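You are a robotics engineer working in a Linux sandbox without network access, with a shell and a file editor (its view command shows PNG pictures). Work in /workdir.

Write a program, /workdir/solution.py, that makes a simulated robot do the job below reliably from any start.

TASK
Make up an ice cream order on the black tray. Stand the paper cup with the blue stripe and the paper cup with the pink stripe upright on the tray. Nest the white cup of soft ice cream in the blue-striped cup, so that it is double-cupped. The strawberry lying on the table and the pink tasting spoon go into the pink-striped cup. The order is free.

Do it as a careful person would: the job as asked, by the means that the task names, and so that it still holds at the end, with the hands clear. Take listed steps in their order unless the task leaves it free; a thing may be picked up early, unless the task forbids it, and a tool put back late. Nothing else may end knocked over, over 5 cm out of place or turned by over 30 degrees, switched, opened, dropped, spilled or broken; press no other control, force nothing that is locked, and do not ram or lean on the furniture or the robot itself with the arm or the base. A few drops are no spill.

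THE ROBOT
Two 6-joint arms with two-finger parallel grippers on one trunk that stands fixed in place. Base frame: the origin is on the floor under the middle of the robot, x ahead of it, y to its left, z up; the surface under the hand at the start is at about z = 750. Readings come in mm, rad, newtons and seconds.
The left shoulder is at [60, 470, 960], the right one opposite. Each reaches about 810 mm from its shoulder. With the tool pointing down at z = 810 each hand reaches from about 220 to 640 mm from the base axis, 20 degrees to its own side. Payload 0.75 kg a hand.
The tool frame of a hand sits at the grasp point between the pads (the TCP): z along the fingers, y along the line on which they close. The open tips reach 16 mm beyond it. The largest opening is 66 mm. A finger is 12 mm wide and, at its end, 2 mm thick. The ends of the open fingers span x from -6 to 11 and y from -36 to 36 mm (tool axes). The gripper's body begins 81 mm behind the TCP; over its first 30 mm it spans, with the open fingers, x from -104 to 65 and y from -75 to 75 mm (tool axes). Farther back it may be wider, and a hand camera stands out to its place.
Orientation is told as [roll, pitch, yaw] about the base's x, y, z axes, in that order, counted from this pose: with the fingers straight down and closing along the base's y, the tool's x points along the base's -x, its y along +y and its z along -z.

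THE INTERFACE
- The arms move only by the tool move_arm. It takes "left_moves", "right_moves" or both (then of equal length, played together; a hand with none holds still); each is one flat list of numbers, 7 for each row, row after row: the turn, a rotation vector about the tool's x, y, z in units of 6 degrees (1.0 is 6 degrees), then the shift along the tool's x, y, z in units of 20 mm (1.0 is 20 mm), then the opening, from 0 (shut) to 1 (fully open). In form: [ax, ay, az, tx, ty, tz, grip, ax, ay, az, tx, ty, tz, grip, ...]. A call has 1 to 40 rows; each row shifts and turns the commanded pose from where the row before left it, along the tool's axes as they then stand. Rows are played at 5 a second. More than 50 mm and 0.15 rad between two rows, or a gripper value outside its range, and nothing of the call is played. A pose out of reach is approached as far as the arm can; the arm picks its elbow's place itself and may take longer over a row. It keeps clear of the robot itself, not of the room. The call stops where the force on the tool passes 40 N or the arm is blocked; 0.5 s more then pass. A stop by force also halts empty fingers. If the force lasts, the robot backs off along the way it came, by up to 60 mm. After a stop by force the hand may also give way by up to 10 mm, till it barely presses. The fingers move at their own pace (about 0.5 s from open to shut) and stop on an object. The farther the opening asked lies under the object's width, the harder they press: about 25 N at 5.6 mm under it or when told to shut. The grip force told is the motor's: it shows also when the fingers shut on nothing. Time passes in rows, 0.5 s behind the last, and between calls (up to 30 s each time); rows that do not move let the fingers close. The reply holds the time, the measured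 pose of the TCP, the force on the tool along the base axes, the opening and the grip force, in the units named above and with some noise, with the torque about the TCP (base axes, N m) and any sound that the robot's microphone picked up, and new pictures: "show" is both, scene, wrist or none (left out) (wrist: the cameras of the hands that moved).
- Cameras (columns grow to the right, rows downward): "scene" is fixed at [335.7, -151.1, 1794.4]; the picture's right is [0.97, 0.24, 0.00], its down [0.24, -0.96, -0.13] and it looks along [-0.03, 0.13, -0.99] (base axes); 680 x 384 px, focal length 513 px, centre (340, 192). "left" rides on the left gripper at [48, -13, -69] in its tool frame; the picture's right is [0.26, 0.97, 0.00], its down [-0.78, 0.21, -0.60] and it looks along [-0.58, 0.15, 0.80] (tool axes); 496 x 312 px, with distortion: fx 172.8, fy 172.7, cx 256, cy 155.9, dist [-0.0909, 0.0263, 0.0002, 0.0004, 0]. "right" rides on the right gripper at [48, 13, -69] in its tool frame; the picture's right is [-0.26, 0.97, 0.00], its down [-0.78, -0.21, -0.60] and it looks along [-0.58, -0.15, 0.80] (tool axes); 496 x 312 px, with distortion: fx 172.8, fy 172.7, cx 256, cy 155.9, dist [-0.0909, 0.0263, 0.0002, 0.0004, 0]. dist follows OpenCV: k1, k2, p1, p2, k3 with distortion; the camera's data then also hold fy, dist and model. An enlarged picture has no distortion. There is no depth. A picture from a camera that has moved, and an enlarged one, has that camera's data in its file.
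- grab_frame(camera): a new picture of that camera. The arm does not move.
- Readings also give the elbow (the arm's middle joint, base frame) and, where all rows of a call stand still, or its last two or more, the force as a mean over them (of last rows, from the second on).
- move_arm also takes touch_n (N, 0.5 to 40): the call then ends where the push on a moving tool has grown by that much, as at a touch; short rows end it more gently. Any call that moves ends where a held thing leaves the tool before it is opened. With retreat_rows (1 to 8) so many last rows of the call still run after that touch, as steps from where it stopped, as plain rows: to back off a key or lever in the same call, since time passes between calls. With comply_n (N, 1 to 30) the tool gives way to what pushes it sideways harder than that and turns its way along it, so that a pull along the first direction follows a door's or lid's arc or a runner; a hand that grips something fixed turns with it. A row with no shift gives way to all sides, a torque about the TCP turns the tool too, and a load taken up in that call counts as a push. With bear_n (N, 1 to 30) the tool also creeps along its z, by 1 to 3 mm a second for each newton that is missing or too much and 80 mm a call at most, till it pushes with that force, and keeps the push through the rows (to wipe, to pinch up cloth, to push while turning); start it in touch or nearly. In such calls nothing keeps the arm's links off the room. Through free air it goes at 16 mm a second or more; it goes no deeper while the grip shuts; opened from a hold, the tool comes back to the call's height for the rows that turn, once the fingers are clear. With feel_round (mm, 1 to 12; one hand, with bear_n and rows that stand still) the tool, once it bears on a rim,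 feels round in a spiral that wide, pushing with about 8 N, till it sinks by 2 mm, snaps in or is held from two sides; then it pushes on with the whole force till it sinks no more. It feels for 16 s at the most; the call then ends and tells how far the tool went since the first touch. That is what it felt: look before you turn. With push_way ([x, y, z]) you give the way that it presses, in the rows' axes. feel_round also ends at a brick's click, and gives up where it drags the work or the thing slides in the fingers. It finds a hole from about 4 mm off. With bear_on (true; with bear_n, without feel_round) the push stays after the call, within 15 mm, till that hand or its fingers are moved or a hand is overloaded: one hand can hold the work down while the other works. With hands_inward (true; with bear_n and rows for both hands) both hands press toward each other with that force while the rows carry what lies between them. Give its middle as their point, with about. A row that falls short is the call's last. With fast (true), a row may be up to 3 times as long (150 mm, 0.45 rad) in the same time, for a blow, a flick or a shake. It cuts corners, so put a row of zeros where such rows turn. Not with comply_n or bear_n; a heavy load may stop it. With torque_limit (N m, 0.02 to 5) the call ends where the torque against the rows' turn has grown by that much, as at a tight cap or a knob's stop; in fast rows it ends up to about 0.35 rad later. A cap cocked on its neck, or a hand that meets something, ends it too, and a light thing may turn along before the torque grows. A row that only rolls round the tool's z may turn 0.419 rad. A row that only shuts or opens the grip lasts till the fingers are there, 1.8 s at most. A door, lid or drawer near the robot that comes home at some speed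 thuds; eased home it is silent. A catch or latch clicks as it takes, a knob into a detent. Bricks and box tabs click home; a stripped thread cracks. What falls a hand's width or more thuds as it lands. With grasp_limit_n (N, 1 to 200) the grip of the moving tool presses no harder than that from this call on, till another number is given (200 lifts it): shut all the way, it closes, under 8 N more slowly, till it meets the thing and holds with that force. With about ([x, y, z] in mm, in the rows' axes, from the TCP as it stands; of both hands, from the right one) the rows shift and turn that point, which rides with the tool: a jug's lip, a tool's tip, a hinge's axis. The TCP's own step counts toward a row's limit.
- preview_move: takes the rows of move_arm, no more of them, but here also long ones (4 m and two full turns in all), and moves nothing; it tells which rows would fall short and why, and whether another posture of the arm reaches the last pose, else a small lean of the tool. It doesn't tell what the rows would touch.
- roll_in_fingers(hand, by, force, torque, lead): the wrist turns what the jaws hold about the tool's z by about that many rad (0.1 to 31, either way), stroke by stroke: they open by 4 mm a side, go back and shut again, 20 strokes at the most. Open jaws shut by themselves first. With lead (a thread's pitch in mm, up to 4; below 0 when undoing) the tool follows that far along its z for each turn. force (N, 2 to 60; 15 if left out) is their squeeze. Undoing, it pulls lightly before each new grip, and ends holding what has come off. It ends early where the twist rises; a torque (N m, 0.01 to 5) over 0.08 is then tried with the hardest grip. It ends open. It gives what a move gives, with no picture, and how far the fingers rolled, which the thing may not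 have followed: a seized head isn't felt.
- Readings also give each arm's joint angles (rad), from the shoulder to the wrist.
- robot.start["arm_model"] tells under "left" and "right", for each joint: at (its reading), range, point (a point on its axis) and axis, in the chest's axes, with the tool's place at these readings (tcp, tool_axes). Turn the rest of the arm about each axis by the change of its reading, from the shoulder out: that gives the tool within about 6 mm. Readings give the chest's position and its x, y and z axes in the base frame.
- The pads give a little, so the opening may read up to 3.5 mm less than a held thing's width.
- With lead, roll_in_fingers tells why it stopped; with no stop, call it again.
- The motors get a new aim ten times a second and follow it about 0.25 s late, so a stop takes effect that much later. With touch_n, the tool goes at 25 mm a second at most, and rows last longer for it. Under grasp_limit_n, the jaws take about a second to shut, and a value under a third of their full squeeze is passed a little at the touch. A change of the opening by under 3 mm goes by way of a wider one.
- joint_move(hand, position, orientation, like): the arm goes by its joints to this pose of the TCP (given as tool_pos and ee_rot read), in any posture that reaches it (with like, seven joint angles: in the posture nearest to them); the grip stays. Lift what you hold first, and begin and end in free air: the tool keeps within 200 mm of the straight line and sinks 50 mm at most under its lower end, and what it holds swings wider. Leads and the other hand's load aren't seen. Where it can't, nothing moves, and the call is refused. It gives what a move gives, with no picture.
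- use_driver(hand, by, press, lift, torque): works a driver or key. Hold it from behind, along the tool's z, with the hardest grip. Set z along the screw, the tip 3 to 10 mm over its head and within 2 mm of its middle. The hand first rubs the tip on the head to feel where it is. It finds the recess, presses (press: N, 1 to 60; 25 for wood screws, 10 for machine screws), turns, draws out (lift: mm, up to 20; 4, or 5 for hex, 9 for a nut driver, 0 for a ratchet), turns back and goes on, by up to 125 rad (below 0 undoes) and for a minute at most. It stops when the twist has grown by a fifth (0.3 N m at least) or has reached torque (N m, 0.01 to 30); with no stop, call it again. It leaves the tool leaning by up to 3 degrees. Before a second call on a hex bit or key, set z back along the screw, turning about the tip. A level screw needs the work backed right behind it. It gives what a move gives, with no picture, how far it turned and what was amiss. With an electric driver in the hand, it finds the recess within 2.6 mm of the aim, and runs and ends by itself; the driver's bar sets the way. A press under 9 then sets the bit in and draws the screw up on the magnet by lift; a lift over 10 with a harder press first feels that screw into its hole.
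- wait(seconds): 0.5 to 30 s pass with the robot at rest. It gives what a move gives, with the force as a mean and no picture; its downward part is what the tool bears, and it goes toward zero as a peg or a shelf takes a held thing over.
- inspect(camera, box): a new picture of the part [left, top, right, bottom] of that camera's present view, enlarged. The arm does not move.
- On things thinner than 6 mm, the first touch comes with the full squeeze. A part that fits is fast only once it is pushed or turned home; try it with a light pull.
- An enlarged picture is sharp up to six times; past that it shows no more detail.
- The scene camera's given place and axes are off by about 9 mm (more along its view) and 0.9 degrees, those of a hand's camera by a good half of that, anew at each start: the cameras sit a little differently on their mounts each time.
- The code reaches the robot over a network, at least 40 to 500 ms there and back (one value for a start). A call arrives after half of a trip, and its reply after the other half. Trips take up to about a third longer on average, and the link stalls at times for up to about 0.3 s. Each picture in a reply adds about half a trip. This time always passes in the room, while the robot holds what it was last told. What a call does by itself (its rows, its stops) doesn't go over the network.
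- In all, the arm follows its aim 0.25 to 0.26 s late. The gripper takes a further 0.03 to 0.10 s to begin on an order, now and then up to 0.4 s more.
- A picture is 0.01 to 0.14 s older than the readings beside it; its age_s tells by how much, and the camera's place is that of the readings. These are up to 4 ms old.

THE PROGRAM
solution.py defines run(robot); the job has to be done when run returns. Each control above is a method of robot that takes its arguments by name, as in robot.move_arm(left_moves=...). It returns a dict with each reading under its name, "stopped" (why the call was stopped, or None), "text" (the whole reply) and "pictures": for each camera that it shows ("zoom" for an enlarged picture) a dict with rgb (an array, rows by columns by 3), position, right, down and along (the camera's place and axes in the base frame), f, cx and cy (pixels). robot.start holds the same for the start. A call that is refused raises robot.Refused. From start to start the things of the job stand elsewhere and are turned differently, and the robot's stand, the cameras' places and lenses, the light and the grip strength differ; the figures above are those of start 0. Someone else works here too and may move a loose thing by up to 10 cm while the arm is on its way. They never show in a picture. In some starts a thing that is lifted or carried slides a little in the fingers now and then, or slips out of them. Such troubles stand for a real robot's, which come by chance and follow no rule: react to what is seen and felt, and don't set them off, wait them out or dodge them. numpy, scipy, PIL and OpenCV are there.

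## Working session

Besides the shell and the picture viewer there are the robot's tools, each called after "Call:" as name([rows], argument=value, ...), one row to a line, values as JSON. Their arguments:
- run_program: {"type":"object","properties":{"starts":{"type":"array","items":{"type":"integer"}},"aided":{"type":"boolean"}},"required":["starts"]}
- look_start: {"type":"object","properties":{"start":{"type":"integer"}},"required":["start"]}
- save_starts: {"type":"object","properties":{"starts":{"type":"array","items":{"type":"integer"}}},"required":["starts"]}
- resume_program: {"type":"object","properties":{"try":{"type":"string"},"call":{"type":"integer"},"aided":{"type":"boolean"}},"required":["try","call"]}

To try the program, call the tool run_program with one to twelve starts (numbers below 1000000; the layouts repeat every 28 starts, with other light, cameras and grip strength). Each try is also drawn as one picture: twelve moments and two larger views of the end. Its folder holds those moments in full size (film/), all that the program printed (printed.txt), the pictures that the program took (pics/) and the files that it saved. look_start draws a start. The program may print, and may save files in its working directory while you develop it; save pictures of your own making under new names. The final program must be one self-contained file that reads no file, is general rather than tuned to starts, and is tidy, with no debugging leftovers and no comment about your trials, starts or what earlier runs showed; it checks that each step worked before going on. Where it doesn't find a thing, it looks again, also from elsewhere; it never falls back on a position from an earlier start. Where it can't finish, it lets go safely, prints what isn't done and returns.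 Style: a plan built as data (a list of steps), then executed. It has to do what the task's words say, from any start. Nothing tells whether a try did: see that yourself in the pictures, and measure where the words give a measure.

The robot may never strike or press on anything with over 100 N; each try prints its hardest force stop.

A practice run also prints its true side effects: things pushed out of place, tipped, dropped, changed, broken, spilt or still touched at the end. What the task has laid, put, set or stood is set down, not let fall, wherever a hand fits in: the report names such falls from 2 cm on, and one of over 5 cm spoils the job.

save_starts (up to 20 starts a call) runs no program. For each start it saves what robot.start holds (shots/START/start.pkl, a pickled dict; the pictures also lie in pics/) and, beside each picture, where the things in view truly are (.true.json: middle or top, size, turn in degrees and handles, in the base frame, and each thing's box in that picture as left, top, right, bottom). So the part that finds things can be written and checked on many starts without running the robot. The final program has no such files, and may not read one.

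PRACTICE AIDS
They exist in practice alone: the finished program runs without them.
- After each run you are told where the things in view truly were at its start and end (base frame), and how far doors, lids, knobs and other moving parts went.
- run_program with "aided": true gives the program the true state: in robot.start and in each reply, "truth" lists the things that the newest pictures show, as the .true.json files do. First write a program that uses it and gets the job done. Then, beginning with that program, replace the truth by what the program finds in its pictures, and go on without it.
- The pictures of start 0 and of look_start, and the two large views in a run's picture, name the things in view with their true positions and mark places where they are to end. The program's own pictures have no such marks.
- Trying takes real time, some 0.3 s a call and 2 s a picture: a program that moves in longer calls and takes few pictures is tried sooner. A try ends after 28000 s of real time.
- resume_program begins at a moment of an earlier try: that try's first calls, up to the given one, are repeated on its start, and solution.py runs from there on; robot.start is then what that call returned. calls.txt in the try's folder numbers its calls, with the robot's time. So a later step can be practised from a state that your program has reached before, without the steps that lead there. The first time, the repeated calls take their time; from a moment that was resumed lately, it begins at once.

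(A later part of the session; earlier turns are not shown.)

View /workdir/t.png

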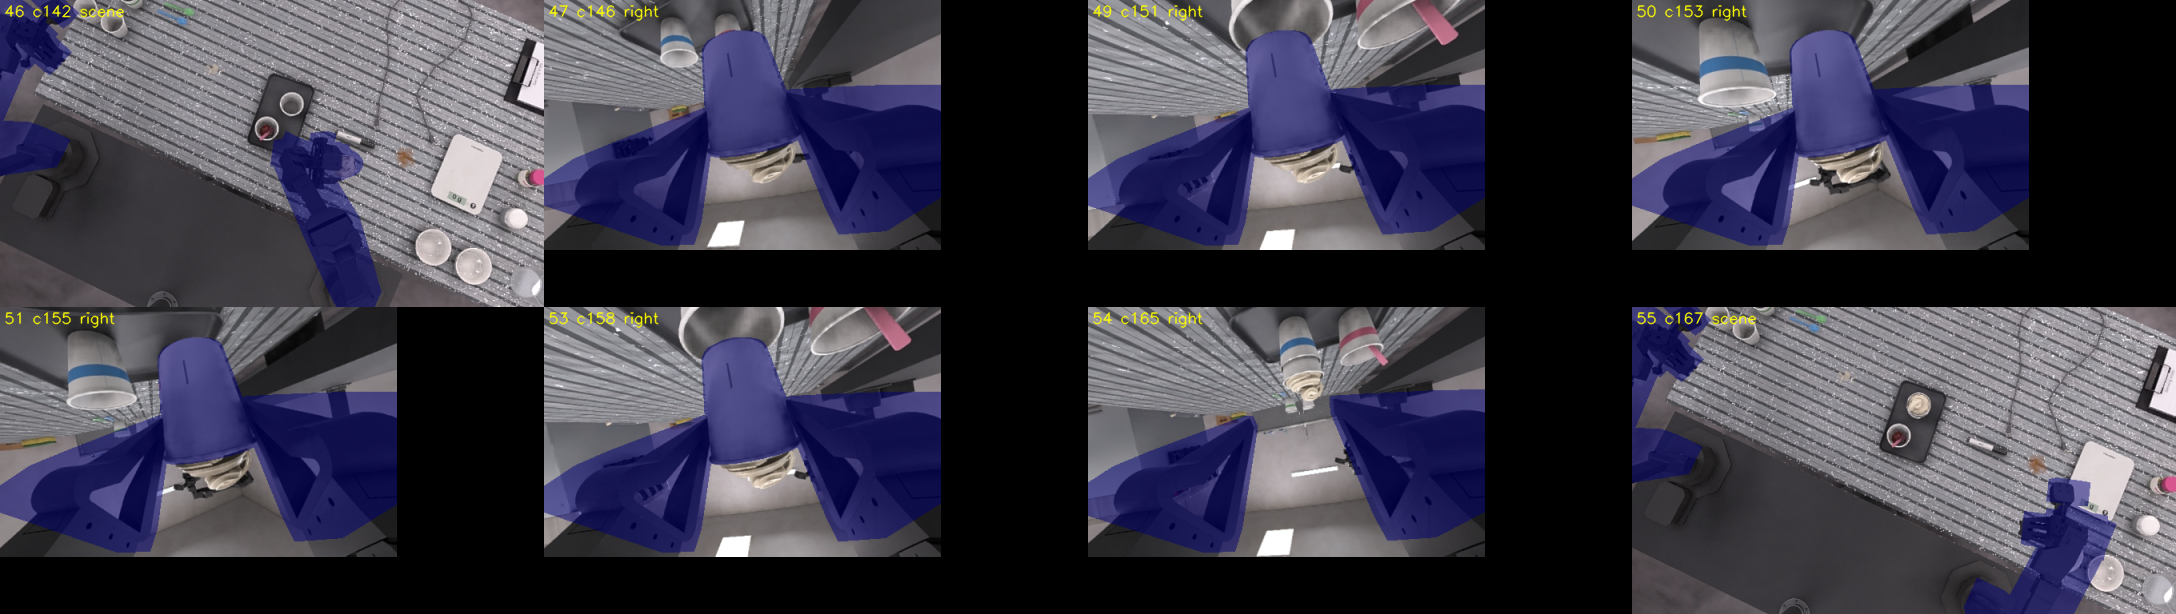

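```bash
cd /workdir && ls && wc -l src/* && cat mk.sh && cat src/a_cam* src/b_level* src/c_mount*
```

```text
data.py
dev.py
ed.py
ex1.py
ex2.py
ex3.py
ex4.py
ex5.py
ex6.py
ex7.py
ex8.py
exg.py
exlib.py
exp1.py
fing.py
fing2.py
fric.py
hf.py
hf2.py
lg.py
lg2.py
lib0.py
load.py
logged.py
mk.sh
mock.py
mock2.py
mont.py
pics
plot.py
pr.sh
reg.py
runs
shots
show.py
show2.py
sm.sh
solution.py
src
src_v1
src_v2
st.py
st2.py
start0
state.py
t.png
t.py
t2.py
tray_t.py
w
   79 src/a_cam.py
   77 src/b_level.py
   46 src/c_mount.py
   82 src/d_kin.py
  240 src/e_arm.py
  248 src/f_see.py
  396 src/g_things.py
  268 src/h_plan.py
  252 src/i_work.py
 1688 total
#!/bin/bash
# mk.sh [dev]: builds solution.py from src
cd /workdir
python3 - "$@" <<'P'
import glob,sys
s='\n\n\n'.join(open(f).read().strip('\n') for f in sorted(glob.glob('src/[a-y]_*.py')))+'\n'
for x in sys.argv[1:]: s+=open(x+'.py').read()
open('solution.py','w').write(s); compile(s,'solution.py','exec'); print(len(s.split('\n')),'lines')
P
import copy
import re
from collections import Counter, namedtuple

import cv2
import numpy as np
from scipy import ndimage
from scipy.optimize import least_squares
from scipy.spatial.transform import Rotation

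TABLE = 750.0


def turn(rotvec):
    return Rotation.from_rotvec(np.reshape(rotvec, (-1, 3))).as_matrix().reshape(np.shape(rotvec) + (3,))


class View:
    """A picture with its camera. The columns of `axes` are right, down and along."""

    def __init__(self, picture):
        self.rgb = np.ascontiguousarray(picture["rgb"], np.uint8)
        self.place = np.array(picture["position"], float)
        u, _, vt = np.linalg.svd(np.column_stack([picture[k] for k in ("right", "down", "along")]))
        self.axes = u @ vt
        self.matrix = np.array([[picture["f"], 0, picture["cx"] - 0.5],
                                [0, picture.get("fy", picture["f"]), picture["cy"] - 0.5], [0, 0, 1.0]])
        self.dist = np.array(picture.get("dist", np.zeros(5)), float)
        self.usable, self.tints = np.ones(self.rgb.shape[:2], np.uint8), None

    def pixels_of_local(self, local):
        depth = np.maximum(local[..., 2], 1e-3)
        x, y = np.clip(local[..., 0] / depth, -3, 3), np.clip(local[..., 1] / depth, -3, 3)
        k1, k2, p1, p2, k3 = self.dist
        r = x * x + y * y
        s = 1 + r * (k1 + r * (k2 + r * k3))
        x, y = x * s + 2 * p1 * x * y + p2 * (r + 2 * x * x), y * s + p1 * (r + 2 * y * y) + 2 * p2 * x * y
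        return np.stack([x * self.matrix[0, 0] + self.matrix[0, 2], y * self.matrix[1, 1] + self.matrix[1, 2]], -1)

    def pixels(self, points):
        return self.pixels_of_local((np.asarray(points, float) - self.place) @ self.axes)

    def local_rays(self, pixels):
        flat = cv2.undistortPointsIter(np.asarray(pixels, float).reshape(-1, 1, 2), self.matrix, self.dist, None, None,
                                       (cv2.TERM_CRITERIA_COUNT, 30, 0)).reshape(-1, 2)
        return np.column_stack([flat, np.ones(len(flat))])

    def on_plane(self, pixels, z):
        rays = self.local_rays(pixels) @ self.axes.T
        return self.place + rays * ((z - self.place[2]) / np.minimum(rays[:, 2], -1e-3))[:, None]

    def sample(self, image, points):
        """The image's values at a 2-D array of points, and which of them it really shows."""
        uv = self.pixels(points).astype(np.float32)
        seen = cv2.remap(self.usable, uv[..., 0], uv[..., 1], cv2.INTER_NEAREST) > 0
        return cv2.remap(image, uv[..., 0], uv[..., 1], cv2.INTER_LINEAR, borderMode=cv2.BORDER_REPLICATE), seen

    def silhouette(self, local):
        """A mask of the pixels that a convex body covers, given its corners in the camera's own axes."""
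        mask = np.zeros_like(self.usable)
        local = local[local[:, 2] > 5]
        if len(local):
            cv2.fillConvexPoly(mask, cv2.convexHull(np.round(self.pixels_of_local(local)).astype(np.int32)), 1)
        return mask > 0

    def covered_by(self, points):
        return self.silhouette((points - self.place) @ self.axes)

    def grain(self, points):
        """Millimetres of a level surface that one pixel spans at these points, the longer way."""
        offset = points - self.place
        distance = np.linalg.norm(offset, axis=-1)
        along = np.maximum(offset @ self.axes[:, 2], 1e-3)
        return along / self.matrix[0, 0] * distance / np.maximum(-offset[..., 2], 1e-3)


def level_grid(low, high, z, step=1.0):
    x, y = np.meshgrid(np.arange(low[0], high[0], step), np.arange(low[1], high[1], step))
    return np.stack([x, y, np.full_like(x, z)], -1)
STRIPE_PITCH = 40.4


def stripe_slip(x):
    """A distance across the cloth's stripes, less the whole stripes in it."""
    return (x + STRIPE_PITCH / 2) % STRIPE_PITCH - STRIPE_PITCH / 2


def brightness(view):
    return np.log(view.rgb.astype(np.float32).mean(2) + 15)


def stripe_marks(view, middle, reach):
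    """Pixels on the middle lines of the cloth's dark stripes, which run roughly along y."""
    grid = level_grid(middle - reach, middle + reach, TABLE)
    image, seen = view.sample(brightness(view), grid)
    seen = cv2.erode((seen & (view.grain(grid) < 5)).astype(np.uint8), np.ones((9, 27), np.uint8)) > 0
    image = cv2.blur(cv2.morphologyEx(image, cv2.MORPH_OPEN, np.ones((9, 1), np.uint8)), (1, 7))
    wide_only = cv2.morphologyEx(image, cv2.MORPH_CLOSE, np.ones((1, 5), np.uint8))
    flank = cv2.blur(image, (5, 1))
    left, right = np.roll(flank, 10, 1), np.roll(flank, -10, 1)
    depth = np.minimum(left, right) - wide_only
    ridge = cv2.GaussianBlur(image, (0, 0), 6, sigmaY=0.1) - cv2.GaussianBlur(image, (0, 0), 3, sigmaY=0.1)
    before, after = np.roll(ridge, 1, 1), np.roll(ridge, -1, 1)
    found = seen & (ridge > before) & (ridge >= after) & (depth > 0.12) & (np.abs(left - right) < depth)
    found &= ridge > 0.7 * cv2.dilate(ridge * seen, np.ones((1, 51), np.uint8))
    rows, cols = np.nonzero(found)
    spacing = np.clip(3 * view.grain(grid[rows, cols]), 3, 12).astype(int)
    rows, cols = rows[rows % spacing == 0], cols[rows % spacing == 0]
    a, b, c = before[rows, cols], ridge[rows, cols], after[rows, cols]
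    points = grid[rows, cols]
    points[:, 0] += 0.5 * (a - c) / (a - 2 * b + c)
    return view.pixels(points)


def level_by_stripes(view, middle, reach, turn_doubt, height_doubt):
    """Corrects the view's axes and height so that the cloth's stripes come out parallel and evenly spaced.
    Returns the stripes' x offset, or None (and changes nothing) where too few stripes are seen."""
    marks = stripe_marks(view, middle, reach)
    if len(marks) < 60:
        return None
    rays, next_u, next_v = (view.local_rays(marks + d) @ view.axes.T for d in ((0, 0), (1, 0), (0, 1)))
    height = view.place[2] - TABLE

    def across(rays, rotations, rises):
        turned = rays @ np.swapaxes(rotations, -1, -2)
        return view.place[0] + turned[..., 0] * (height + rises) / np.maximum(-turned[..., 2], 0.02)

    here = across(rays, np.eye(3), 0)
    per_pixel = np.hypot(across(next_u, np.eye(3), 0) - here, across(next_v, np.eye(3), 0) - here)
    near = np.argsort(per_pixel)[:int(0.6 * len(marks))]
    near = near[::max(1, len(near) // 250)]
    steps = np.linspace(-2, 2, 9)
    guesses = np.stack(np.meshgrid(steps, steps, steps, steps[::2]), -1).reshape(-1, 4)
    doubt = np.array([turn_doubt] * 3 + [height_doubt])
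    scaled = guesses * doubt
    waves = np.exp(2j * np.pi / STRIPE_PITCH * across(rays[near], turn(scaled[:, :3]), scaled[:, 3:])).mean(1)

    def misfit(x, chosen):
        off = stripe_slip(across(rays[chosen], turn(x[:3] * turn_doubt), x[3] * height_doubt) - x[4])
        return np.concatenate([off / (0.5 * per_pixel[chosen] + 0.2), 2 * x[:4]])

    best = None
    for k in [len(guesses) // 2, *np.argsort(0.004 * (guesses ** 2).sum(1) - np.abs(waves))[:3]]:
        x = np.append(guesses[k], np.angle(waves[k]) * STRIPE_PITCH / (2 * np.pi))
        for chosen, width in ((near, 2), (slice(None), 2), (slice(None), 1)):
            fit = least_squares(misfit, x, args=(chosen,), loss="cauchy", f_scale=width, max_nfev=25,
                                bounds=([-3.5] * 4 + [-np.inf], [3.5] * 4 + [np.inf]))
            x = fit.x
        if best is None or fit.cost < best.cost:
            best = fit
    good = np.abs(best.fun[:-4]) < 2
    if good.sum() < 50 or good.mean() < 0.7 or np.abs(best.x[:4]).max() > 3.4:
        return None
    view.axes = turn(best.x[:3] * turn_doubt) @ view.axes
    view.place = view.place + [0, 0, best.x[3] * height_doubt]
    return stripe_slip(best.x[4])
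# One finger's outline as the hand camera sees it (tool axes; y counts outward from the jaw's opening).
FINGER_OUTLINE = np.array([[-18.5, 4.5, -31.5], [-2.2, 0.2, 16.4], [7.5, 0.6, 16.4], [12.8, 12.1, -9.5]])


def read_at(image, pixels):
    return ndimage.map_coordinates(image, [pixels[..., 1], pixels[..., 0]], order=1, mode="nearest")


def fit_mount(view, image, place, axes, opening):
    """The hand camera's true place and axes in the tool frame, from the outline of the open fingers in
    `image`. `place` and `axes` are the nominal ones."""
    points, tangents, signs = [], [], []
    for sign in (-1, 1):
        corners = (FINGER_OUTLINE + [0, opening / 2, 0]) * [1, sign, 1]
        for a, b, count, skip in zip(corners, corners[1:], (16, 4, 12), (0.06, 0.25, 0.06)):
            points += list(a + np.linspace(skip, 1 - skip, count)[:, None] * (b - a))
            tangents += [(b - a) / np.linalg.norm(b - a)] * count
            signs += [[sign]] * count
    points, tangents, signs = np.array(points), np.array(tangents), np.array(signs)

    def outline(place, axes):
        at = view.pixels_of_local((points - place) @ axes)
        way = view.pixels_of_local((points + 0.1 * tangents - place) @ axes) - at
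        return at, way[..., ::-1] * [1, -1] * signs / np.linalg.norm(way, axis=-1, keepdims=True)

    image = cv2.GaussianBlur(np.minimum(image, 110).astype(np.float32), (0, 0), 0.7)
    soft = np.log(cv2.GaussianBlur(image, (0, 0), 1.5) + 1)
    sideways = np.arange(-10, 10.1)
    shifts = np.stack(np.meshgrid(sideways, sideways, np.arange(-24, 28, 2)), -1).reshape(-1, 3) @ axes.T
    at, outward = outline(place + shifts[:, None], axes)
    contrast = np.clip(read_at(soft, at + 3 * outward) - read_at(soft, at - 3 * outward), -0.5, 0.5)
    x = np.append(shifts[contrast.mean(1).argmax()], np.zeros(3))
    for width in (7, 5, 3):
        at, outward = outline(place + x[:3], turn(x[3:] / 150) @ axes)
        steps = np.arange(-width, width + 0.01, 0.25)
        slope = ndimage.gaussian_filter1d(read_at(image, at[:, None] + steps[:, None] * outward[:, None]), 2, order=1)
        peak = slope.argmax(1)
        clear = (peak > 0) & (peak < len(steps) - 1) & (slope.max(1) > 0.7)
        edge = at + steps[peak][:, None] * outward

        def misfit(x):
            off = ((outline(place + x[:3], turn(x[3:] / 150) @ axes)[0] - edge) * outward).sum(1)
            return np.append(off[clear] / 0.6, x[3:])

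        x = least_squares(misfit, x, loss="soft_l1").x
    return place + x[:3], turn(x[3:] / 150) @ axes
```

```bash
cd /workdir && cat src/d_kin* src/e_arm*
```

```text
SIGN = {"left": -1.0, "right": 1.0}
SHOULDER = {"left": np.array([60.0, 470, 960]), "right": np.array([60.0, -470, 960])}
UPPER_ARM, UPPER_ARM_BEND, FOREARM, HAND = 305.9, 0.1974, 300.0, 200.0
TIP = 16.4
TIPS = np.array([2.6, 0, TIP])
UP = np.array([0, 0, 1.0])
POINTING_DOWN = np.diag([-1.0, 1, -1])


def about_z(angle):
    return turn(np.multiply.outer(angle, [0, 0, 1.0]))


def about_y(angle):
    return turn(np.multiply.outer(angle, [0, 1.0, 0]))


def tool_axes(heading, tilt, spin=0.0):
    """Tool axes with the fingers leaning `tilt` from straight down toward `heading`, spun about themselves."""
    return about_z(heading) @ about_y(-np.asarray(tilt)) @ about_z(spin) @ POINTING_DOWN


def forward(side, q):
    """TCP and tool axes for joint angles (..., 6)."""
    q, s = np.asarray(q, float), SIGN[side]
    base = about_z(s * q[..., 0])
    forearm = base @ about_y(q[..., 1] + q[..., 2])
    axes = forearm @ about_z(s * q[..., 3]) @ about_y(q[..., 4]) @ about_z(s * q[..., 5])
    upper = base @ about_y(q[..., 1] + UPPER_ARM_BEND)
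    return SHOULDER[side] + UPPER_ARM * upper[..., 2] + FOREARM * forearm[..., 2] + HAND * axes[..., 2], axes


def inverse(side, tcp, axes):
    """Joint angles for tool poses (elbow up, wrist bent forward); NaN where out of reach."""
    s = SIGN[side]
    wrist = tcp - HAND * axes[..., 2] - SHOULDER[side]
    span = np.linalg.norm(wrist, axis=-1)
    near = np.clip(span, 20, UPPER_ARM + FOREARM - 0.01)
    heading = np.arctan2(wrist[..., 1], wrist[..., 0])
    line = np.arccos(wrist[..., 2] / span)
    upper = line - np.arccos((UPPER_ARM ** 2 + near ** 2 - FOREARM ** 2) / (2 * UPPER_ARM * near))
    fore = line + np.arccos((FOREARM ** 2 + near ** 2 - UPPER_ARM ** 2) / (2 * FOREARM * near))
    m = np.swapaxes(about_z(heading) @ about_y(fore), -1, -2) @ axes
    q = np.stack([s * heading, upper - UPPER_ARM_BEND, fore - upper + UPPER_ARM_BEND,
                  s * np.arctan2(m[..., 1, 2], m[..., 0, 2]), np.arccos(np.clip(m[..., 2, 2], -1, 1)),
                  s * np.arctan2(m[..., 2, 1], -m[..., 2, 0])], -1)
    return np.where((span == near)[..., None], q, np.nan)


def stretch(q):
    """The distance from shoulder to wrist."""
    return np.sqrt(UPPER_ARM ** 2 + FOREARM ** 2 + 2 * UPPER_ARM * FOREARM * np.cos(q[..., 2] - UPPER_ARM_BEND))


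def angle_between(a, b):
    return np.arccos(np.clip(((a * b).sum((-1, -2)) - 1) / 2, -1, 1))


def turning_onto(a, b):
    """The rotation vector that takes direction a to direction b."""
    axis = np.cross(a, b)
    sine = np.maximum(np.linalg.norm(axis, axis=-1, keepdims=True), 1e-9)
    return axis / sine * np.arctan2(sine, (a * b).sum(-1, keepdims=True))


def finger_points(opening, backs=np.arange(0, 80, 11)):
    """Points round both fingers' cross-sections at these distances behind the tips, in the tool frame."""
    return np.array([[TIPS + [edge * min(4.8 + 0.385 * back, 30), sign * (opening / 2 + face), -back]
                      for back in backs for edge in (-1, 0, 1) for face in (0.085 * back, min(2 + 0.39 * back, 24))]
                     for sign in (-1, 1)])


def box_points(low, high):
    sides = [np.linspace(a, b, int((b - a) / 30) + 2) for a, b in zip(low, high)]
    points = np.stack(np.meshgrid(*sides), -1).reshape(-1, 3)
    return points[((points == low) | (points == high)).any(1)]


# The gripper's rail, camera, motor housing and wrist, in the tool frame.
HAND_PARTS = [box_points((-30, -76, -108), (42, 76, -78)), box_points((42, -25, -95), (70, 25, -70)),
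              box_points((-110, -35, -150), (-60, 35, -100)), box_points((-42, -36, -240), (42, 36, -105))]
HAND_BODY = np.vstack(HAND_PARTS)
FULLY_OPEN, LEAST_CHANGE = 66.0, 3.0


class Trouble(Exception):
    """A step did not go as planned."""


class ForceStop(Trouble):
    """The robot ended a move for the force that it read."""


class Arm:
    """One arm. Poses given to it and told by it are true ones: the joints' hidden offsets are learnt from
    the hand camera, and their friction from how far each joint trails its command. `width` is the opening
    that the jaws are told, and `free_width` the one that lets go of what they are at."""

    def __init__(self, robot, side):
        self.robot, self.side = robot, side
        self.read(robot.start)
        self.command, self.width, self.free_width = None, FULLY_OPEN, FULLY_OPEN
        self.offsets, self.shift, self.sightings = np.zeros(6), np.zeros(3), []
        self.extra_lead, self.push = np.zeros((2, 6)), np.zeros(6)
        self.held = self.grip = None
        self.camera = View(robot.start["pictures"][side])
        tcp, axes = self.read_pose
        self.nominal_mount = self.mount = (self.camera.place - tcp) @ axes, axes.T @ self.camera.axes
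        self.open_fingers = self.camera.rgb.mean(2)

    def read(self, reply):
        axes = Rotation.from_euler("xyz", reply[self.side + "_ee_rot"]).as_matrix() @ POINTING_DOWN
        self.read_pose = np.array(reply[self.side + "_tool_pos"], float), axes
        self.read_q = inverse(self.side, *self.read_pose)
        self.opening, self.squeeze = float(reply[self.side + "_opening"]), float(reply[self.side + "_gripper_force"])
        self.reply = reply

    @property
    def q(self):
        return self.read_q + self.offsets

    @property
    def pose(self):
        tcp, axes = forward(self.side, self.q)
        return tcp + self.shift, axes

    def joints(self, tcp, axes):
        return inverse(self.side, tcp - self.shift, axes)

    def load(self):
        """The points of what the hand holds, in the tool frame."""
        return (self.held.body - self.grip.tcp) @ self.grip.axes if self.held else np.zeros((0, 3))

    def bodies(self):
        """Convex bodies that enclose the hand, what it holds and the arm's links."""
        tcp, axes = self.pose
        joints = [tcp - HAND * axes[:, 2], self.reply[self.side + "_elbow"], SHOULDER[self.side]]
        ball = box_points((-42, -42, -42), (42, 42, 42))
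        hand = [*HAND_PARTS, np.vstack([*finger_points(self.opening), self.load()])]
        return [tcp + part @ axes.T for part in hand] + [np.vstack([a + ball, b + ball]) for a, b in zip(joints, joints[1:])]

    def lead(self, q):
        """How far each joint's command has to lead it, to lower (first row) or raise (second row) its angle."""
        forearm = np.sin(q[1] + q[2])
        weight = 25 * np.sin(q[1] + UPPER_ARM_BEND) + 20 * forearm
        return self.extra_lead + np.array([[-2.5, -12 - weight, -8 - 12 * forearm, -3, -5, -3],
                                           [2.5, 4 - 0.2 * weight, 12 - 9 * forearm, 3, 5, 3]]) / 1000

    def jump(self, tcp, axes):
        """Goes to a pose by the joints, which also makes the commanded pose known."""
        q = self.joints(tcp, axes)
        push = self.lead(q).mean(0)
        command = forward(self.side, q - self.offsets + push)
        angles = Rotation.from_matrix(command[1] @ POINTING_DOWN).as_euler("xyz")
        for _ in range(3):
            try:
                self.read(self.robot.joint_move(hand=self.side, position=command[0].tolist(), orientation=angles.tolist(),
                                                like=np.insert(q, 2, 0).tolist()))
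            except self.robot.Refused as refusal:
                raise Trouble(f"the {self.side} arm refused a move: {refusal}")
            self.command, self.push = self.read_pose if self.reply["stopped"] else command, push
            if "left the tool" not in (self.reply["stopped"] or ""):
                break

    def play(self, commands, resumes=5, **options):
        """Sends the arm through commanded poses, in as many rows and calls as that takes. Where a thing is
        reported as lost but has only slid in the fingers, the move goes on."""
        rows, ends, (start, start_axes) = [], [], self.command
        for tcp, axes in commands:
            spin = Rotation.from_matrix(start_axes.T @ axes).as_rotvec()
            count = int(max(np.linalg.norm(tcp - start) / 48, np.linalg.norm(spin) / 0.145)) + 1
            for k in range(count):
                shift = (tcp - start) @ start_axes @ turn(spin * k / count) / count
                rows.append([*np.degrees(spin / count) / 6, *shift / 20, self.width / FULLY_OPEN])
            start, start_axes, ends = tcp, axes, ends + [len(rows)]
        self.command = start, start_axes
        for k in range(0, len(rows), 40):
            self.read(self.robot.move_arm(**{self.side + "_moves": np.ravel(rows[k:k + 40]).round(6).tolist()}, **options))
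            why = self.reply["stopped"] or ("out of reach" in self.reply["text"] and "a pose was out of reach")
            if not why:
                continue
            reply = self.reply
            self.jump(*self.pose)
            if "left the tool" not in why:
                raise (ForceStop if "force" in why else Trouble)(f"the {self.side} arm stopped short: {why}")
            if self.held:
                if not (resumes and self.holds()):
                    raise Trouble(f"the {self.held.name} slipped from the {self.side} hand")
                row = k + int(re.search(r"\d+|$", why).group() or 1)
                return self.play(commands[np.searchsorted(ends, row):], resumes - 1, **options)
            return reply
        return self.reply

    def holds(self):
        """Whether the thing is still in the fingers; it also notes how it sits there now."""
        grip = self.held.grip_now(self)
        self.grip = grip or self.grip
        return grip is not None

    def at_rest(self):
        """The command under which no joint creeps."""
        self.push = self.lead(self.q).mean(0)
        return forward(self.side, self.read_q + self.push)

    def follow(self, path, learn=True):
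        """Plays a path of true joint angles, one row each, leading every joint by its friction."""
        commands, before, travel = [], self.q, np.zeros(6)
        for q in path:
            step, before, lead = q - before, q, self.lead(q)
            travel = np.where(step * travel < 0, step, travel + step)
            share = np.clip((np.abs(travel) - 0.001) / 0.004, 0, 1)
            self.push += share * (np.where(travel > 0, lead[1], lead[0]) - self.push)
            commands.append(forward(self.side, q - self.offsets + self.push))
        start = self.read_q
        self.play(commands)
        if learn and stretch(self.q) < 560 and self.q[4] > 0.4:
            for j in np.nonzero((np.abs(travel) > 0.015) & (np.abs(self.read_q - start) > 0.008))[0]:
                self.extra_lead[int(travel[j] > 0), j] += 0.3 * np.clip(path[-1, j] - self.q[j], -0.008, 0.008)

    def line(self, tcp, axes, step, learn=True):
        """Moves straight, by `step` mm a row. Near full stretch the joints' friction alone may read as a
        force that stops the arm; there it goes on after a stop."""
        for tries_left in (2, 1, 0):
            start, start_axes = self.pose
            spin = Rotation.from_matrix(axes @ start_axes.T).as_rotvec()
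            count = int(max(np.linalg.norm(tcp - start) / step, np.linalg.norm(spin) / 0.1)) + 1
            share = np.arange(1, count + 1)[:, None] / count
            path = self.joints(start + share * (tcp - start), turn(share * spin) @ start_axes)
            if np.isnan(path).any():
                raise Trouble(f"the {self.side} arm can't reach {np.round(tcp)}")
            try:
                return self.follow(path, learn)
            except ForceStop:
                if not (tries_left and stretch(self.q) > 520):
                    raise

    def settle(self, tcp, axes, tolerance, tries):
        """Nudges the joints until the TCP is on the spot."""
        goal = self.joints(tcp, axes)
        for _ in range(tries):
            if np.isnan(goal).any() or np.linalg.norm(tcp - self.pose[0]) < tolerance:
                break
            miss, lead = goal - self.q, 0.8 * self.lead(goal) + 0.2 * self.lead(goal).mean(0)
            held = inverse(self.side, *self.command) - self.read_q
            needed = np.where(miss > 0, np.maximum(held, lead[1]), np.minimum(held, lead[0]))
            self.push = np.clip(np.where(np.abs(miss) > 0.0015, needed, held), lead[0] - 0.02, lead[1] + 0.02)
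            if np.isnan(self.push).any():
                self.push = lead.mean(0)
            self.play([forward(self.side, goal - self.offsets + self.push)])

    def fingers(self, width, rows, **options):
        """Sets the jaws while the arm stands still."""
        self.play([self.at_rest()])
        self.width = width
        self.play([self.command] * rows, **options)

    def open_to(self, width):
        """The jaws ignore an order too near their present opening, so they may have to shut a little first.
        Where they are wedged inside a cup, they ease off again."""
        for _ in range(4):
            if abs(self.opening - width) < 1 and abs(self.width - width) < 1 and self.squeeze < 1.5:
                return
            if width + LEAST_CHANGE > FULLY_OPEN and abs(self.opening - width) < LEAST_CHANGE + 0.6:
                self.fingers(self.opening - 4, 3, grasp_limit_n=200)
            self.fingers(width, 5)
        if self.opening < width - 1:
            self.fingers(max(self.opening - LEAST_CHANGE - 0.5, 0), 3)
        if self.squeeze > 1.5:
            raise Trouble(f"the {self.side} hand doesn't open")

    def pinch_up(self, widths, force):
        """Shuts the fingers by stages while their tips bear lightly on the table, and lifts them off it."""
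        rest = self.at_rest()
        for self.width in widths:
            self.play([rest] * 5, bear_n=3, grasp_limit_n=force)
        self.play([(rest[0] + rise * UP, rest[1]) for rise in (10, 20, 30, 40)])
        self.jump(*self.pose)

    def open_view(self, with_load=False):
        """The pixels of the hand camera that show the room, and with it what the fingers hold if so asked."""
        hidden = np.zeros_like(self.camera.usable)
        for body in [*finger_points(self.opening), *[self.load()] * (not with_load)]:
            hidden |= self.camera.silhouette((body - self.mount[0]) @ self.mount[1])
        return 1 - cv2.dilate(hidden, np.ones((7, 7), np.uint8))

    def view_of(self, picture, with_load=False):
        view, (tcp, axes) = View(picture), self.pose
        view.usable, view.place, view.axes = self.open_view(with_load), tcp + axes @ self.mount[0], axes @ self.mount[1]
        return view

    def snapshot(self):
        """A picture of what the hand holds."""
        return self.view_of(self.robot.grab_frame(camera=self.side)["pictures"][self.side], with_load=True)

    def look(self, stripe_offset):
        """A picture from the hand camera with its true pose; it also improves the joints' offsets."""
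        picture = self.play([self.at_rest()], show="wrist")["pictures"][self.side]
        if self.opening > FULLY_OPEN - 1 and len(self.sightings) < 2:
            self.open_fingers = np.maximum(self.open_fingers, picture["rgb"].mean(2))
            self.mount = fit_mount(View(picture), self.open_fingers, *self.nominal_mount, FULLY_OPEN)
        view = self.view_of(picture)
        doubt = (0.02, 3) if len(self.sightings) > 1 else (0.05, 7)
        seen = level_by_stripes(view, view.place[:2], 400, *doubt)
        if seen is not None and stripe_offset is not None:
            self.sightings.append((self.read_q, view.place + [stripe_slip(stripe_offset - seen), 0, 0], view.axes))
            self.calibrate()
        return self.view_of(picture)

    def calibrate(self):
        """Fits the joints' offsets to the hand camera's poses; the stripes tell all of a pose but its y."""
        q, places, cameras = (np.array(column) for column in zip(*self.sightings))
        axes = cameras @ self.mount[1].T
        tcps = places - axes @ self.mount[0]

        def misfit(x):
            tcp, model = forward(self.side, q + x[:6])
            off = np.column_stack([(tcp - tcps)[:, ::2] + x[6:], Rotation.from_matrix(
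                model @ np.swapaxes(axes, 1, 2)).as_rotvec() / 0.004])
            return np.concatenate([1.5 * off.ravel(), x / [0.008, 0.01, 0.01, 0.05, 0.05, 0.05, 5, 2]])

        x = least_squares(misfit, np.append(self.offsets, self.shift[::2]), loss="soft_l1", f_scale=1.5, x_scale="jac").x
        self.offsets, self.shift[::2] = x[:6], x[6:]
```

```bash
cd /workdir && cat src/f_see*
```

```text
CUP_HEIGHT, FOOT_RADIUS, WALL_SLOPE, RIM_RADIUS, BEAD = 72.2, 24.2, 0.15, 35.2, 1.2
NESTING, STRIPE_HEIGHT = 26.0, 48.0
WORKSPACE = np.array([[170.0, -650], [850, 650]])
AROUND = np.linspace(0, 2 * np.pi, 24, endpoint=False)


def circle(radius, z, angles):
    return np.stack(np.broadcast_arrays(radius * np.cos(angles), radius * np.sin(angles), z), -1)


class Edges:
    """A view's edges at one blur, for matching outlines against them. An outline scores less where less
    than the share `enough` of it is in sight."""

    def __init__(self, view, blur, enough=0.75):
        self.view, self.blur, self.enough = view, blur, enough
        image = cv2.GaussianBlur(brightness(view), (0, 0), blur)
        slope = np.dstack([cv2.Sobel(image, -1, 1, 0), cv2.Sobel(image, -1, 0, 1)]) * blur / 8
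        self.field = slope / np.sqrt((slope ** 2).sum(2, keepdims=True) + 0.02 ** 2)
        red, blue = np.moveaxis(tints(view), -1, 0)
        self.cream = np.float32(np.clip((-blue - 0.06) / 0.06, 0, 1) * (red < 0.19) * (view.rgb.max(2) > 80))

    def match(self, lines):
        """How well the edges follow each of N outlines. Each line is (corners of shape (N, M, 3), kind): an
        "edge" of either sense, a bright "ridge", the border of something "dark" on its left, or "plain" paper."""
        total = length_in_all = length_seen = 0
        for corners, kind in lines:
            uv = self.view.pixels(corners).astype(np.float32)
            way, middle = np.diff(uv, axis=1), (uv[:, 1:] + uv[:, :-1]) / 2
            length = np.linalg.norm(way, axis=-1) + 1e-6
            left = way[..., ::-1] * np.float32([1, -1]) / length[..., None]
            if kind == "ridge":
                distance = np.linalg.norm(corners[:, :1] - self.view.place, axis=-1, keepdims=True)
                half = np.hypot(BEAD * self.view.matrix[0, 0] / distance, self.blur + 0.3).astype(np.float32)
                right_side, left_side = ((self.at(middle + s * half * left) * left).sum(-1) for s in (-1, 1))
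                agreement = 0.7 * right_side * np.abs(right_side) - 0.3 * left_side * np.abs(left_side)
            else:
                edge = self.at(middle)
                across = (edge * left).sum(-1)
                agreement = -across * np.abs(across) if kind == "dark" else 2 * (kind == "edge") * across ** 2 - (edge ** 2).sum(-1)
            seen = length * cv2.remap(self.view.usable, middle, None, cv2.INTER_NEAREST)
            total = total + (agreement * seen).sum(1)
            length_in_all, length_seen = length_in_all + length.sum(1), length_seen + seen.sum(1)
        return total / np.maximum(length_seen, self.enough * length_in_all)

    def at(self, pixels):
        return cv2.remap(self.field, pixels, None, cv2.INTER_LINEAR)


def cup_outline(view, feet, count, kind, attitudes=np.eye(3)):
    """The lines that cups with their feet at `feet` (N, 3) show to a view. Their kind is "empty", "full" of
    ice cream, or "double": with a full cup nested in them."""
    feet, top = feet[:, None], CUP_HEIGHT + NESTING * (kind == "double")
    offset = (view.place - feet) @ attitudes
    facing, away = np.arctan2(offset[..., 1], offset[..., 0]), np.linalg.norm(offset[..., :2], axis=-1)
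    side = np.arccos(np.clip((FOOT_RADIUS + WALL_SLOPE * offset[..., 2]) / away, -1, 1))
    arc = np.clip(np.pi / 2 + (8 if kind == "empty" else 0.8) * (offset[..., 2] - top) / away, np.pi / 2, np.pi)
    heights = np.linspace(0, 0.85 * CUP_HEIGHT, count // 4 + 1) * np.minimum(side, 1)
    lines = [(circle(RIM_RADIUS, top, facing + arc * np.linspace(-1, 1, count + 1)), "ridge"),
             (circle(FOOT_RADIUS, 0.0, facing + side * np.linspace(-1, 1, count // 4 + 1)), "edge"),
             *((circle(FOOT_RADIUS + WALL_SLOPE * heights, heights, facing + s * side), "edge") for s in (-1, 1))]
    if kind == "double":
        lines.append((circle(RIM_RADIUS, CUP_HEIGHT, facing + side * np.linspace(-1, 1, count // 2 + 1)), "ridge"))
    return [(feet + corners @ np.swapaxes(attitudes, -1, -2), sort) for corners, sort in lines]


def climb(score, start, steps, rounds=3):
    """The best parameters near `start` on ever finer grids, and their score."""
    grid = np.stack(np.meshgrid(*[np.arange(-3, 4) * step if step else [0] for step in steps]), -1).reshape(-1, len(steps))
    for k in range(rounds):
        scores = score(start + grid / 2.5 ** k)
        start = start + grid[scores.argmax()] / 2.5 ** k
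    return start, scores.max()


def tints(view):
    """Per pixel, how much redder than green and how much bluer than green it is than the grey cloth."""
    if view.tints is None:
        image = np.log(cv2.GaussianBlur(view.rgb.astype(np.float32), (0, 0), 0.6) + 12)
        tint = image[..., ::2] - image[..., 1:2]
        light = cv2.GaussianBlur(view.rgb.max(2), (0, 0), 1.5)
        cloth = level_grid((200, -650), (850, 650), TABLE, 6.0)
        values, seen = view.sample(np.dstack([tint, light.astype(np.float32)]), cloth)
        seen &= (values[..., 2] > 70) & (values[..., 2] < 245)
        weights = view.grain(cloth)[seen] ** -2.0
        chosen = np.searchsorted(np.cumsum(weights), np.linspace(0, 0.999, 1000) * weights.sum())
        view.tints = tint - (np.median(values[seen][chosen, :2], axis=0) if seen.any() else 0)
    return view.tints


def colour_mask(view, colour):
    red, blue = np.moveaxis(tints(view), -1, 0)
    light = view.rgb.max(2)
    return (view.usable > 0) & {
        "red": (red > 0.6) & (blue < 0.25 * red) & (blue > -0.3 * red),
        "pink": (red > 0.17) & (blue > 0.2 * red) & (blue < 0.9 * red) & (light > 60),
        "blue": (red < -0.15) & (blue > 0.1),
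        "green": (red < -0.05) & (blue < -0.25)}[colour]


def share_of(view, image, points):
    """For each row of points (N, M, 3), the image's mean over those that the view shows."""
    values, seen = view.sample(image, points)
    return (values * seen).sum(1) / np.maximum(seen.sum(1), 0.6 * points.shape[1])


def cup_score(edges, feet, kind, count):
    """How well cups of a kind at these feet agree with a picture, in outline and filling."""
    lines = cup_outline(edges.view, feet, count, kind)
    rim = lines[0][0][:, ::count // 10] - feet[:, None]
    swirl = feet[:, None] + np.concatenate([rim * [0.72, 0.72, 1] + 6 * UP, rim[:, ::2] * [0.3, 0.3, 1] + 15 * UP], 1)
    outline, creamy = edges.match(lines), share_of(edges.view, edges.cream, swirl)
    return outline - np.maximum(creamy - 0.4, 0) if kind == "empty" else (outline + 0.25) * np.minimum(creamy / 0.8, 1)


def fit_cup(edges, foot, kind, step):
    """The foot near a guess at which a cup scores best, and the score."""
    near = np.linalg.norm(foot - edges.view.place) < 1.8 * edges.view.matrix[0, 0]
    return climb(lambda feet: cup_score(edges, feet, kind, 60) - 0.002 * (feet[:, 2] - foot[2]) ** 2, foot, [step, step, 0.8 * near])


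def fit_held_cup(view, foot, attitude, pivot, kind):
    """Foot, attitude and score of a cup that may have slid and swung in the fingers, whose tips are at `pivot`
    in its own frame and close along its y."""
    def posed(x):
        attitudes = attitude @ turn(np.insert(x[:, 3:], 2, 0, 1))
        return foot + (pivot + x[:, :3]) @ attitude.T - attitudes @ pivot, attitudes

    def match(edges):
        def score(x):
            feet, attitudes = posed(x)
            lines, middles = cup_outline(view, feet, 40, kind, attitudes), (feet + 40 * attitudes[..., 2])[:, None]
            inside = [(middles + (1 - 0.05 * edges.blur) * (corners - middles), "plain") for corners, _ in lines[1:]]
            return edges.match(lines) + 0.6 * edges.match(inside) - ((x / [50, 12, 50, 0.5, 1.2]) ** 2).sum(1)
        return score

    coarse, fine = match(Edges(view, 2.5, 0.5)), match(Edges(view, 1.2, 0.5))
    starts = [np.zeros(5), *(climb(coarse, np.zeros(5), [3, 0, 3, roll, pitch], 2)[0] for roll, pitch in ((0, 0), (0.04, 0.1)))]
    x, _ = max((climb(fine, start, [0.8, 0, 0.8, 0, 0.02], 2) for start in starts), key=lambda fit: fit[1])
    for steps in ([0.6, 0.6, 0, 0.015, 0], [0, 0.4, 0.5, 0.01, 0], [0.5, 0, 0.5, 0, 0.012]):
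        x, score = climb(fine, x, steps, 2)
    feet, attitudes = posed(x[None])
    return feet[0], attitudes[0], score


def find_cups(view, middle, reach, z, kind):
    """Upright cups of a kind that stand at height z within `reach` of `middle`: (foot, score) pairs, the
    best first."""
    grain = np.linalg.norm(np.append(middle, z + CUP_HEIGHT) - view.place) / view.matrix[0, 0]
    step = max(3.0, 1.5 * grain)
    grid = level_grid(np.maximum(middle - reach, WORKSPACE[0]), np.minimum(middle + reach, WORKSPACE[1]), z, step)
    coarse, fine = Edges(view, np.clip(0.55 * step / grain, 0.8, 2.5)), Edges(view, 0.9)
    scores = np.array([cup_score(coarse, row, kind, 20) for row in grid])
    peaks = np.argwhere((scores == ndimage.maximum_filter(scores, 5)) & (scores > 0.15))
    found = [fit_cup(fine, grid[peak], kind, step / 2) for peak in sorted(map(tuple, peaks), key=lambda peak: -scores[peak])[:16]]
    found.sort(key=lambda cup: -cup[1])
    return [cup for k, cup in enumerate(found) if all(np.linalg.norm(cup[0] - other[0]) > 60 for other in found[:k])]


def is_stripe(tint, colour):
    red, blue = tint[..., 0], tint[..., 1]
    return (red > 0.2) & (blue > 0.15 * red) if colour == "pink" else (red < -0.17) & (blue > 0.1)


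def stripe_colour(view, foot):
    """The colour of the stripe on a cup, "pink" or "blue"; None if it is neither or out of sight."""
    offset = view.place - foot
    if np.linalg.norm(offset[:2]) < 0.55 * (offset[2] - STRIPE_HEIGHT):
        return None
    facing = np.arctan2(offset[1], offset[0]) + np.linspace(-0.6, 0.6, 13)
    tint, seen = view.sample(tints(view), foot + circle(31.5, STRIPE_HEIGHT + np.array([[-3], [0], [3]]), facing))
    return next((colour for colour in ("pink", "blue") if (is_stripe(tint, colour) & seen).mean() > 0.4), None)


def area_in_cup(view, foot, colour):
    """Square millimetres of a colour that show in a cup's mouth."""
    mouth = foot + circle(29.0, CUP_HEIGHT, AROUND)
    count = (colour_mask(view, colour) & view.covered_by(mouth)).sum()
    return count * (np.linalg.norm(mouth.mean(0) - view.place) / view.matrix[0, 0]) ** 2


def find_shapes(view, mask, model, height, floor_at, tolerance, stalk=None):
    """Fits the outline of a model that lies on the floor to each patch of the mask: (middle, yaw, misfit)
    triples, the best first. A misfit under 1 is a whole, clear sighting. `stalk` are green points of the model."""
    mask = cv2.morphologyEx(mask.astype(np.uint8), cv2.MORPH_CLOSE, np.ones((3, 3), np.uint8))
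    green = cv2.dilate(colour_mask(view, "green").astype(np.float32), np.ones((3, 3), np.uint8))
    found = []
    for contour in cv2.findContours(mask, cv2.RETR_EXTERNAL, cv2.CHAIN_APPROX_SIMPLE)[0]:
        pixels = cv2.convexHull(contour)[:, 0]
        middle = view.on_plane(pixels.mean(0), TABLE + height)[0]
        middle = view.on_plane(pixels.mean(0), floor_at(middle) + height)[0]
        distance = np.linalg.norm(middle - view.place)
        grain = distance / view.matrix[0, 0]
        inside = (WORKSPACE[0] < middle[:2]).all() and (middle[:2] < WORKSPACE[1]).all()
        if not (inside and 150 < cv2.contourArea(contour) * grain ** 2 < 6000 and view.grain(middle) < 4.5):
            continue
        sight = (middle - view.place) / distance
        ways = circle(1, 0, AROUND)[:, :2] @ np.linalg.svd(sight[None])[2][1:]

        def extent(rays):
            return (distance * (rays @ ways.T) / (rays @ sight)[:, None]).max(0)

        def placed(points, x):
            return points @ about_z(x[2]).T + [x[0], x[1], middle[2]]

        def misfit(x):
            return np.append(extent(placed(model, x) - view.place) + x[3] * grain - seen, x[3])

        def doubt(fit):
            return fit.fun.std() - (0 if stalk is None else share_of(view, green, placed(stalk, fit.x)[None])[0])

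        seen = extent(view.local_rays(pixels) @ view.axes.T)
        fit = min((least_squares(misfit, [*middle[:2], yaw, 0], max_nfev=20) for yaw in AROUND[::4]), key=doubt)
        found.append((np.append(fit.x[:2], middle[2]), fit.x[2], fit.fun.std() / np.hypot(tolerance, 0.4 * grain)))
    return sorted(found, key=lambda shape: shape[2])


TRAY_SIZE, TRAY_RIM, TRAY_FLOOR = np.array([125.0, 80.0]), TABLE + 15, TABLE + 4
TRAY_ANGLES = np.linspace(0, 2 * np.pi, 65)
TRAY_OUTLINE = circle(1 / np.linalg.norm([np.cos(TRAY_ANGLES), np.sin(TRAY_ANGLES)], 14, axis=0), 0, TRAY_ANGLES) * [*TRAY_SIZE, 0]


def guess_tray(view):
    """Where the picture best shows a dark patch of the tray's size: x, y and the yaw of its long side."""
    grid = level_grid((200, -450), (950, 450), TRAY_RIM, 5.0)
    image, seen = view.sample(cv2.GaussianBlur(brightness(view), (0, 0), 0.8), grid)
    dark = np.clip((np.percentile(image[seen] if seen.any() else image, 65) - image - 0.3) / 0.2, -1, 1) * seen
    around = level_grid((-175, -175), (176, 176), 0, 5.0)
    yaws, responses = np.radians(np.arange(0, 180, 6)), []
    for yaw in yaws:
        beyond = (np.abs(around @ about_z(yaw))[..., :2] - TRAY_SIZE).max(-1)
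        inner, outer = (beyond < 0) & (beyond > -25), (beyond > 0) & (beyond < 25)
        responses.append(cv2.filter2D(dark, -1, (inner / inner.sum() - outer / outer.sum()).astype(np.float32)))
    k, *peak = np.unravel_index(np.argmax(responses), np.shape(responses))
    return np.append(grid[tuple(peak)][:2], yaws[k])


def fit_tray(view, pose):
    """The tray's x, y and yaw near a guess, and how well its rim matches there. A stripe of the cloth looks
    much like a rim, so the fit begins at several places."""
    def rim_match(blur):
        edges = Edges(view, blur, 0.5)
        return lambda x: edges.match([(TRAY_OUTLINE @ np.swapaxes(about_z(x[:, 2]), 1, 2)
                                       + np.insert(x[:, None, :2], 2, TRAY_RIM, -1), "dark")])

    coarse, fine = rim_match(2.0), rim_match(1.0)
    starts = [climb(coarse, pose + [x, y, 0], [3, 3, 0.025], 2)[0] for x in (0, -20, 20) for y in (0, -20, 20)]
    return max((climb(fine, start, [1, 1, 0.008], 2) for start in starts), key=lambda fit: fit[1])
```

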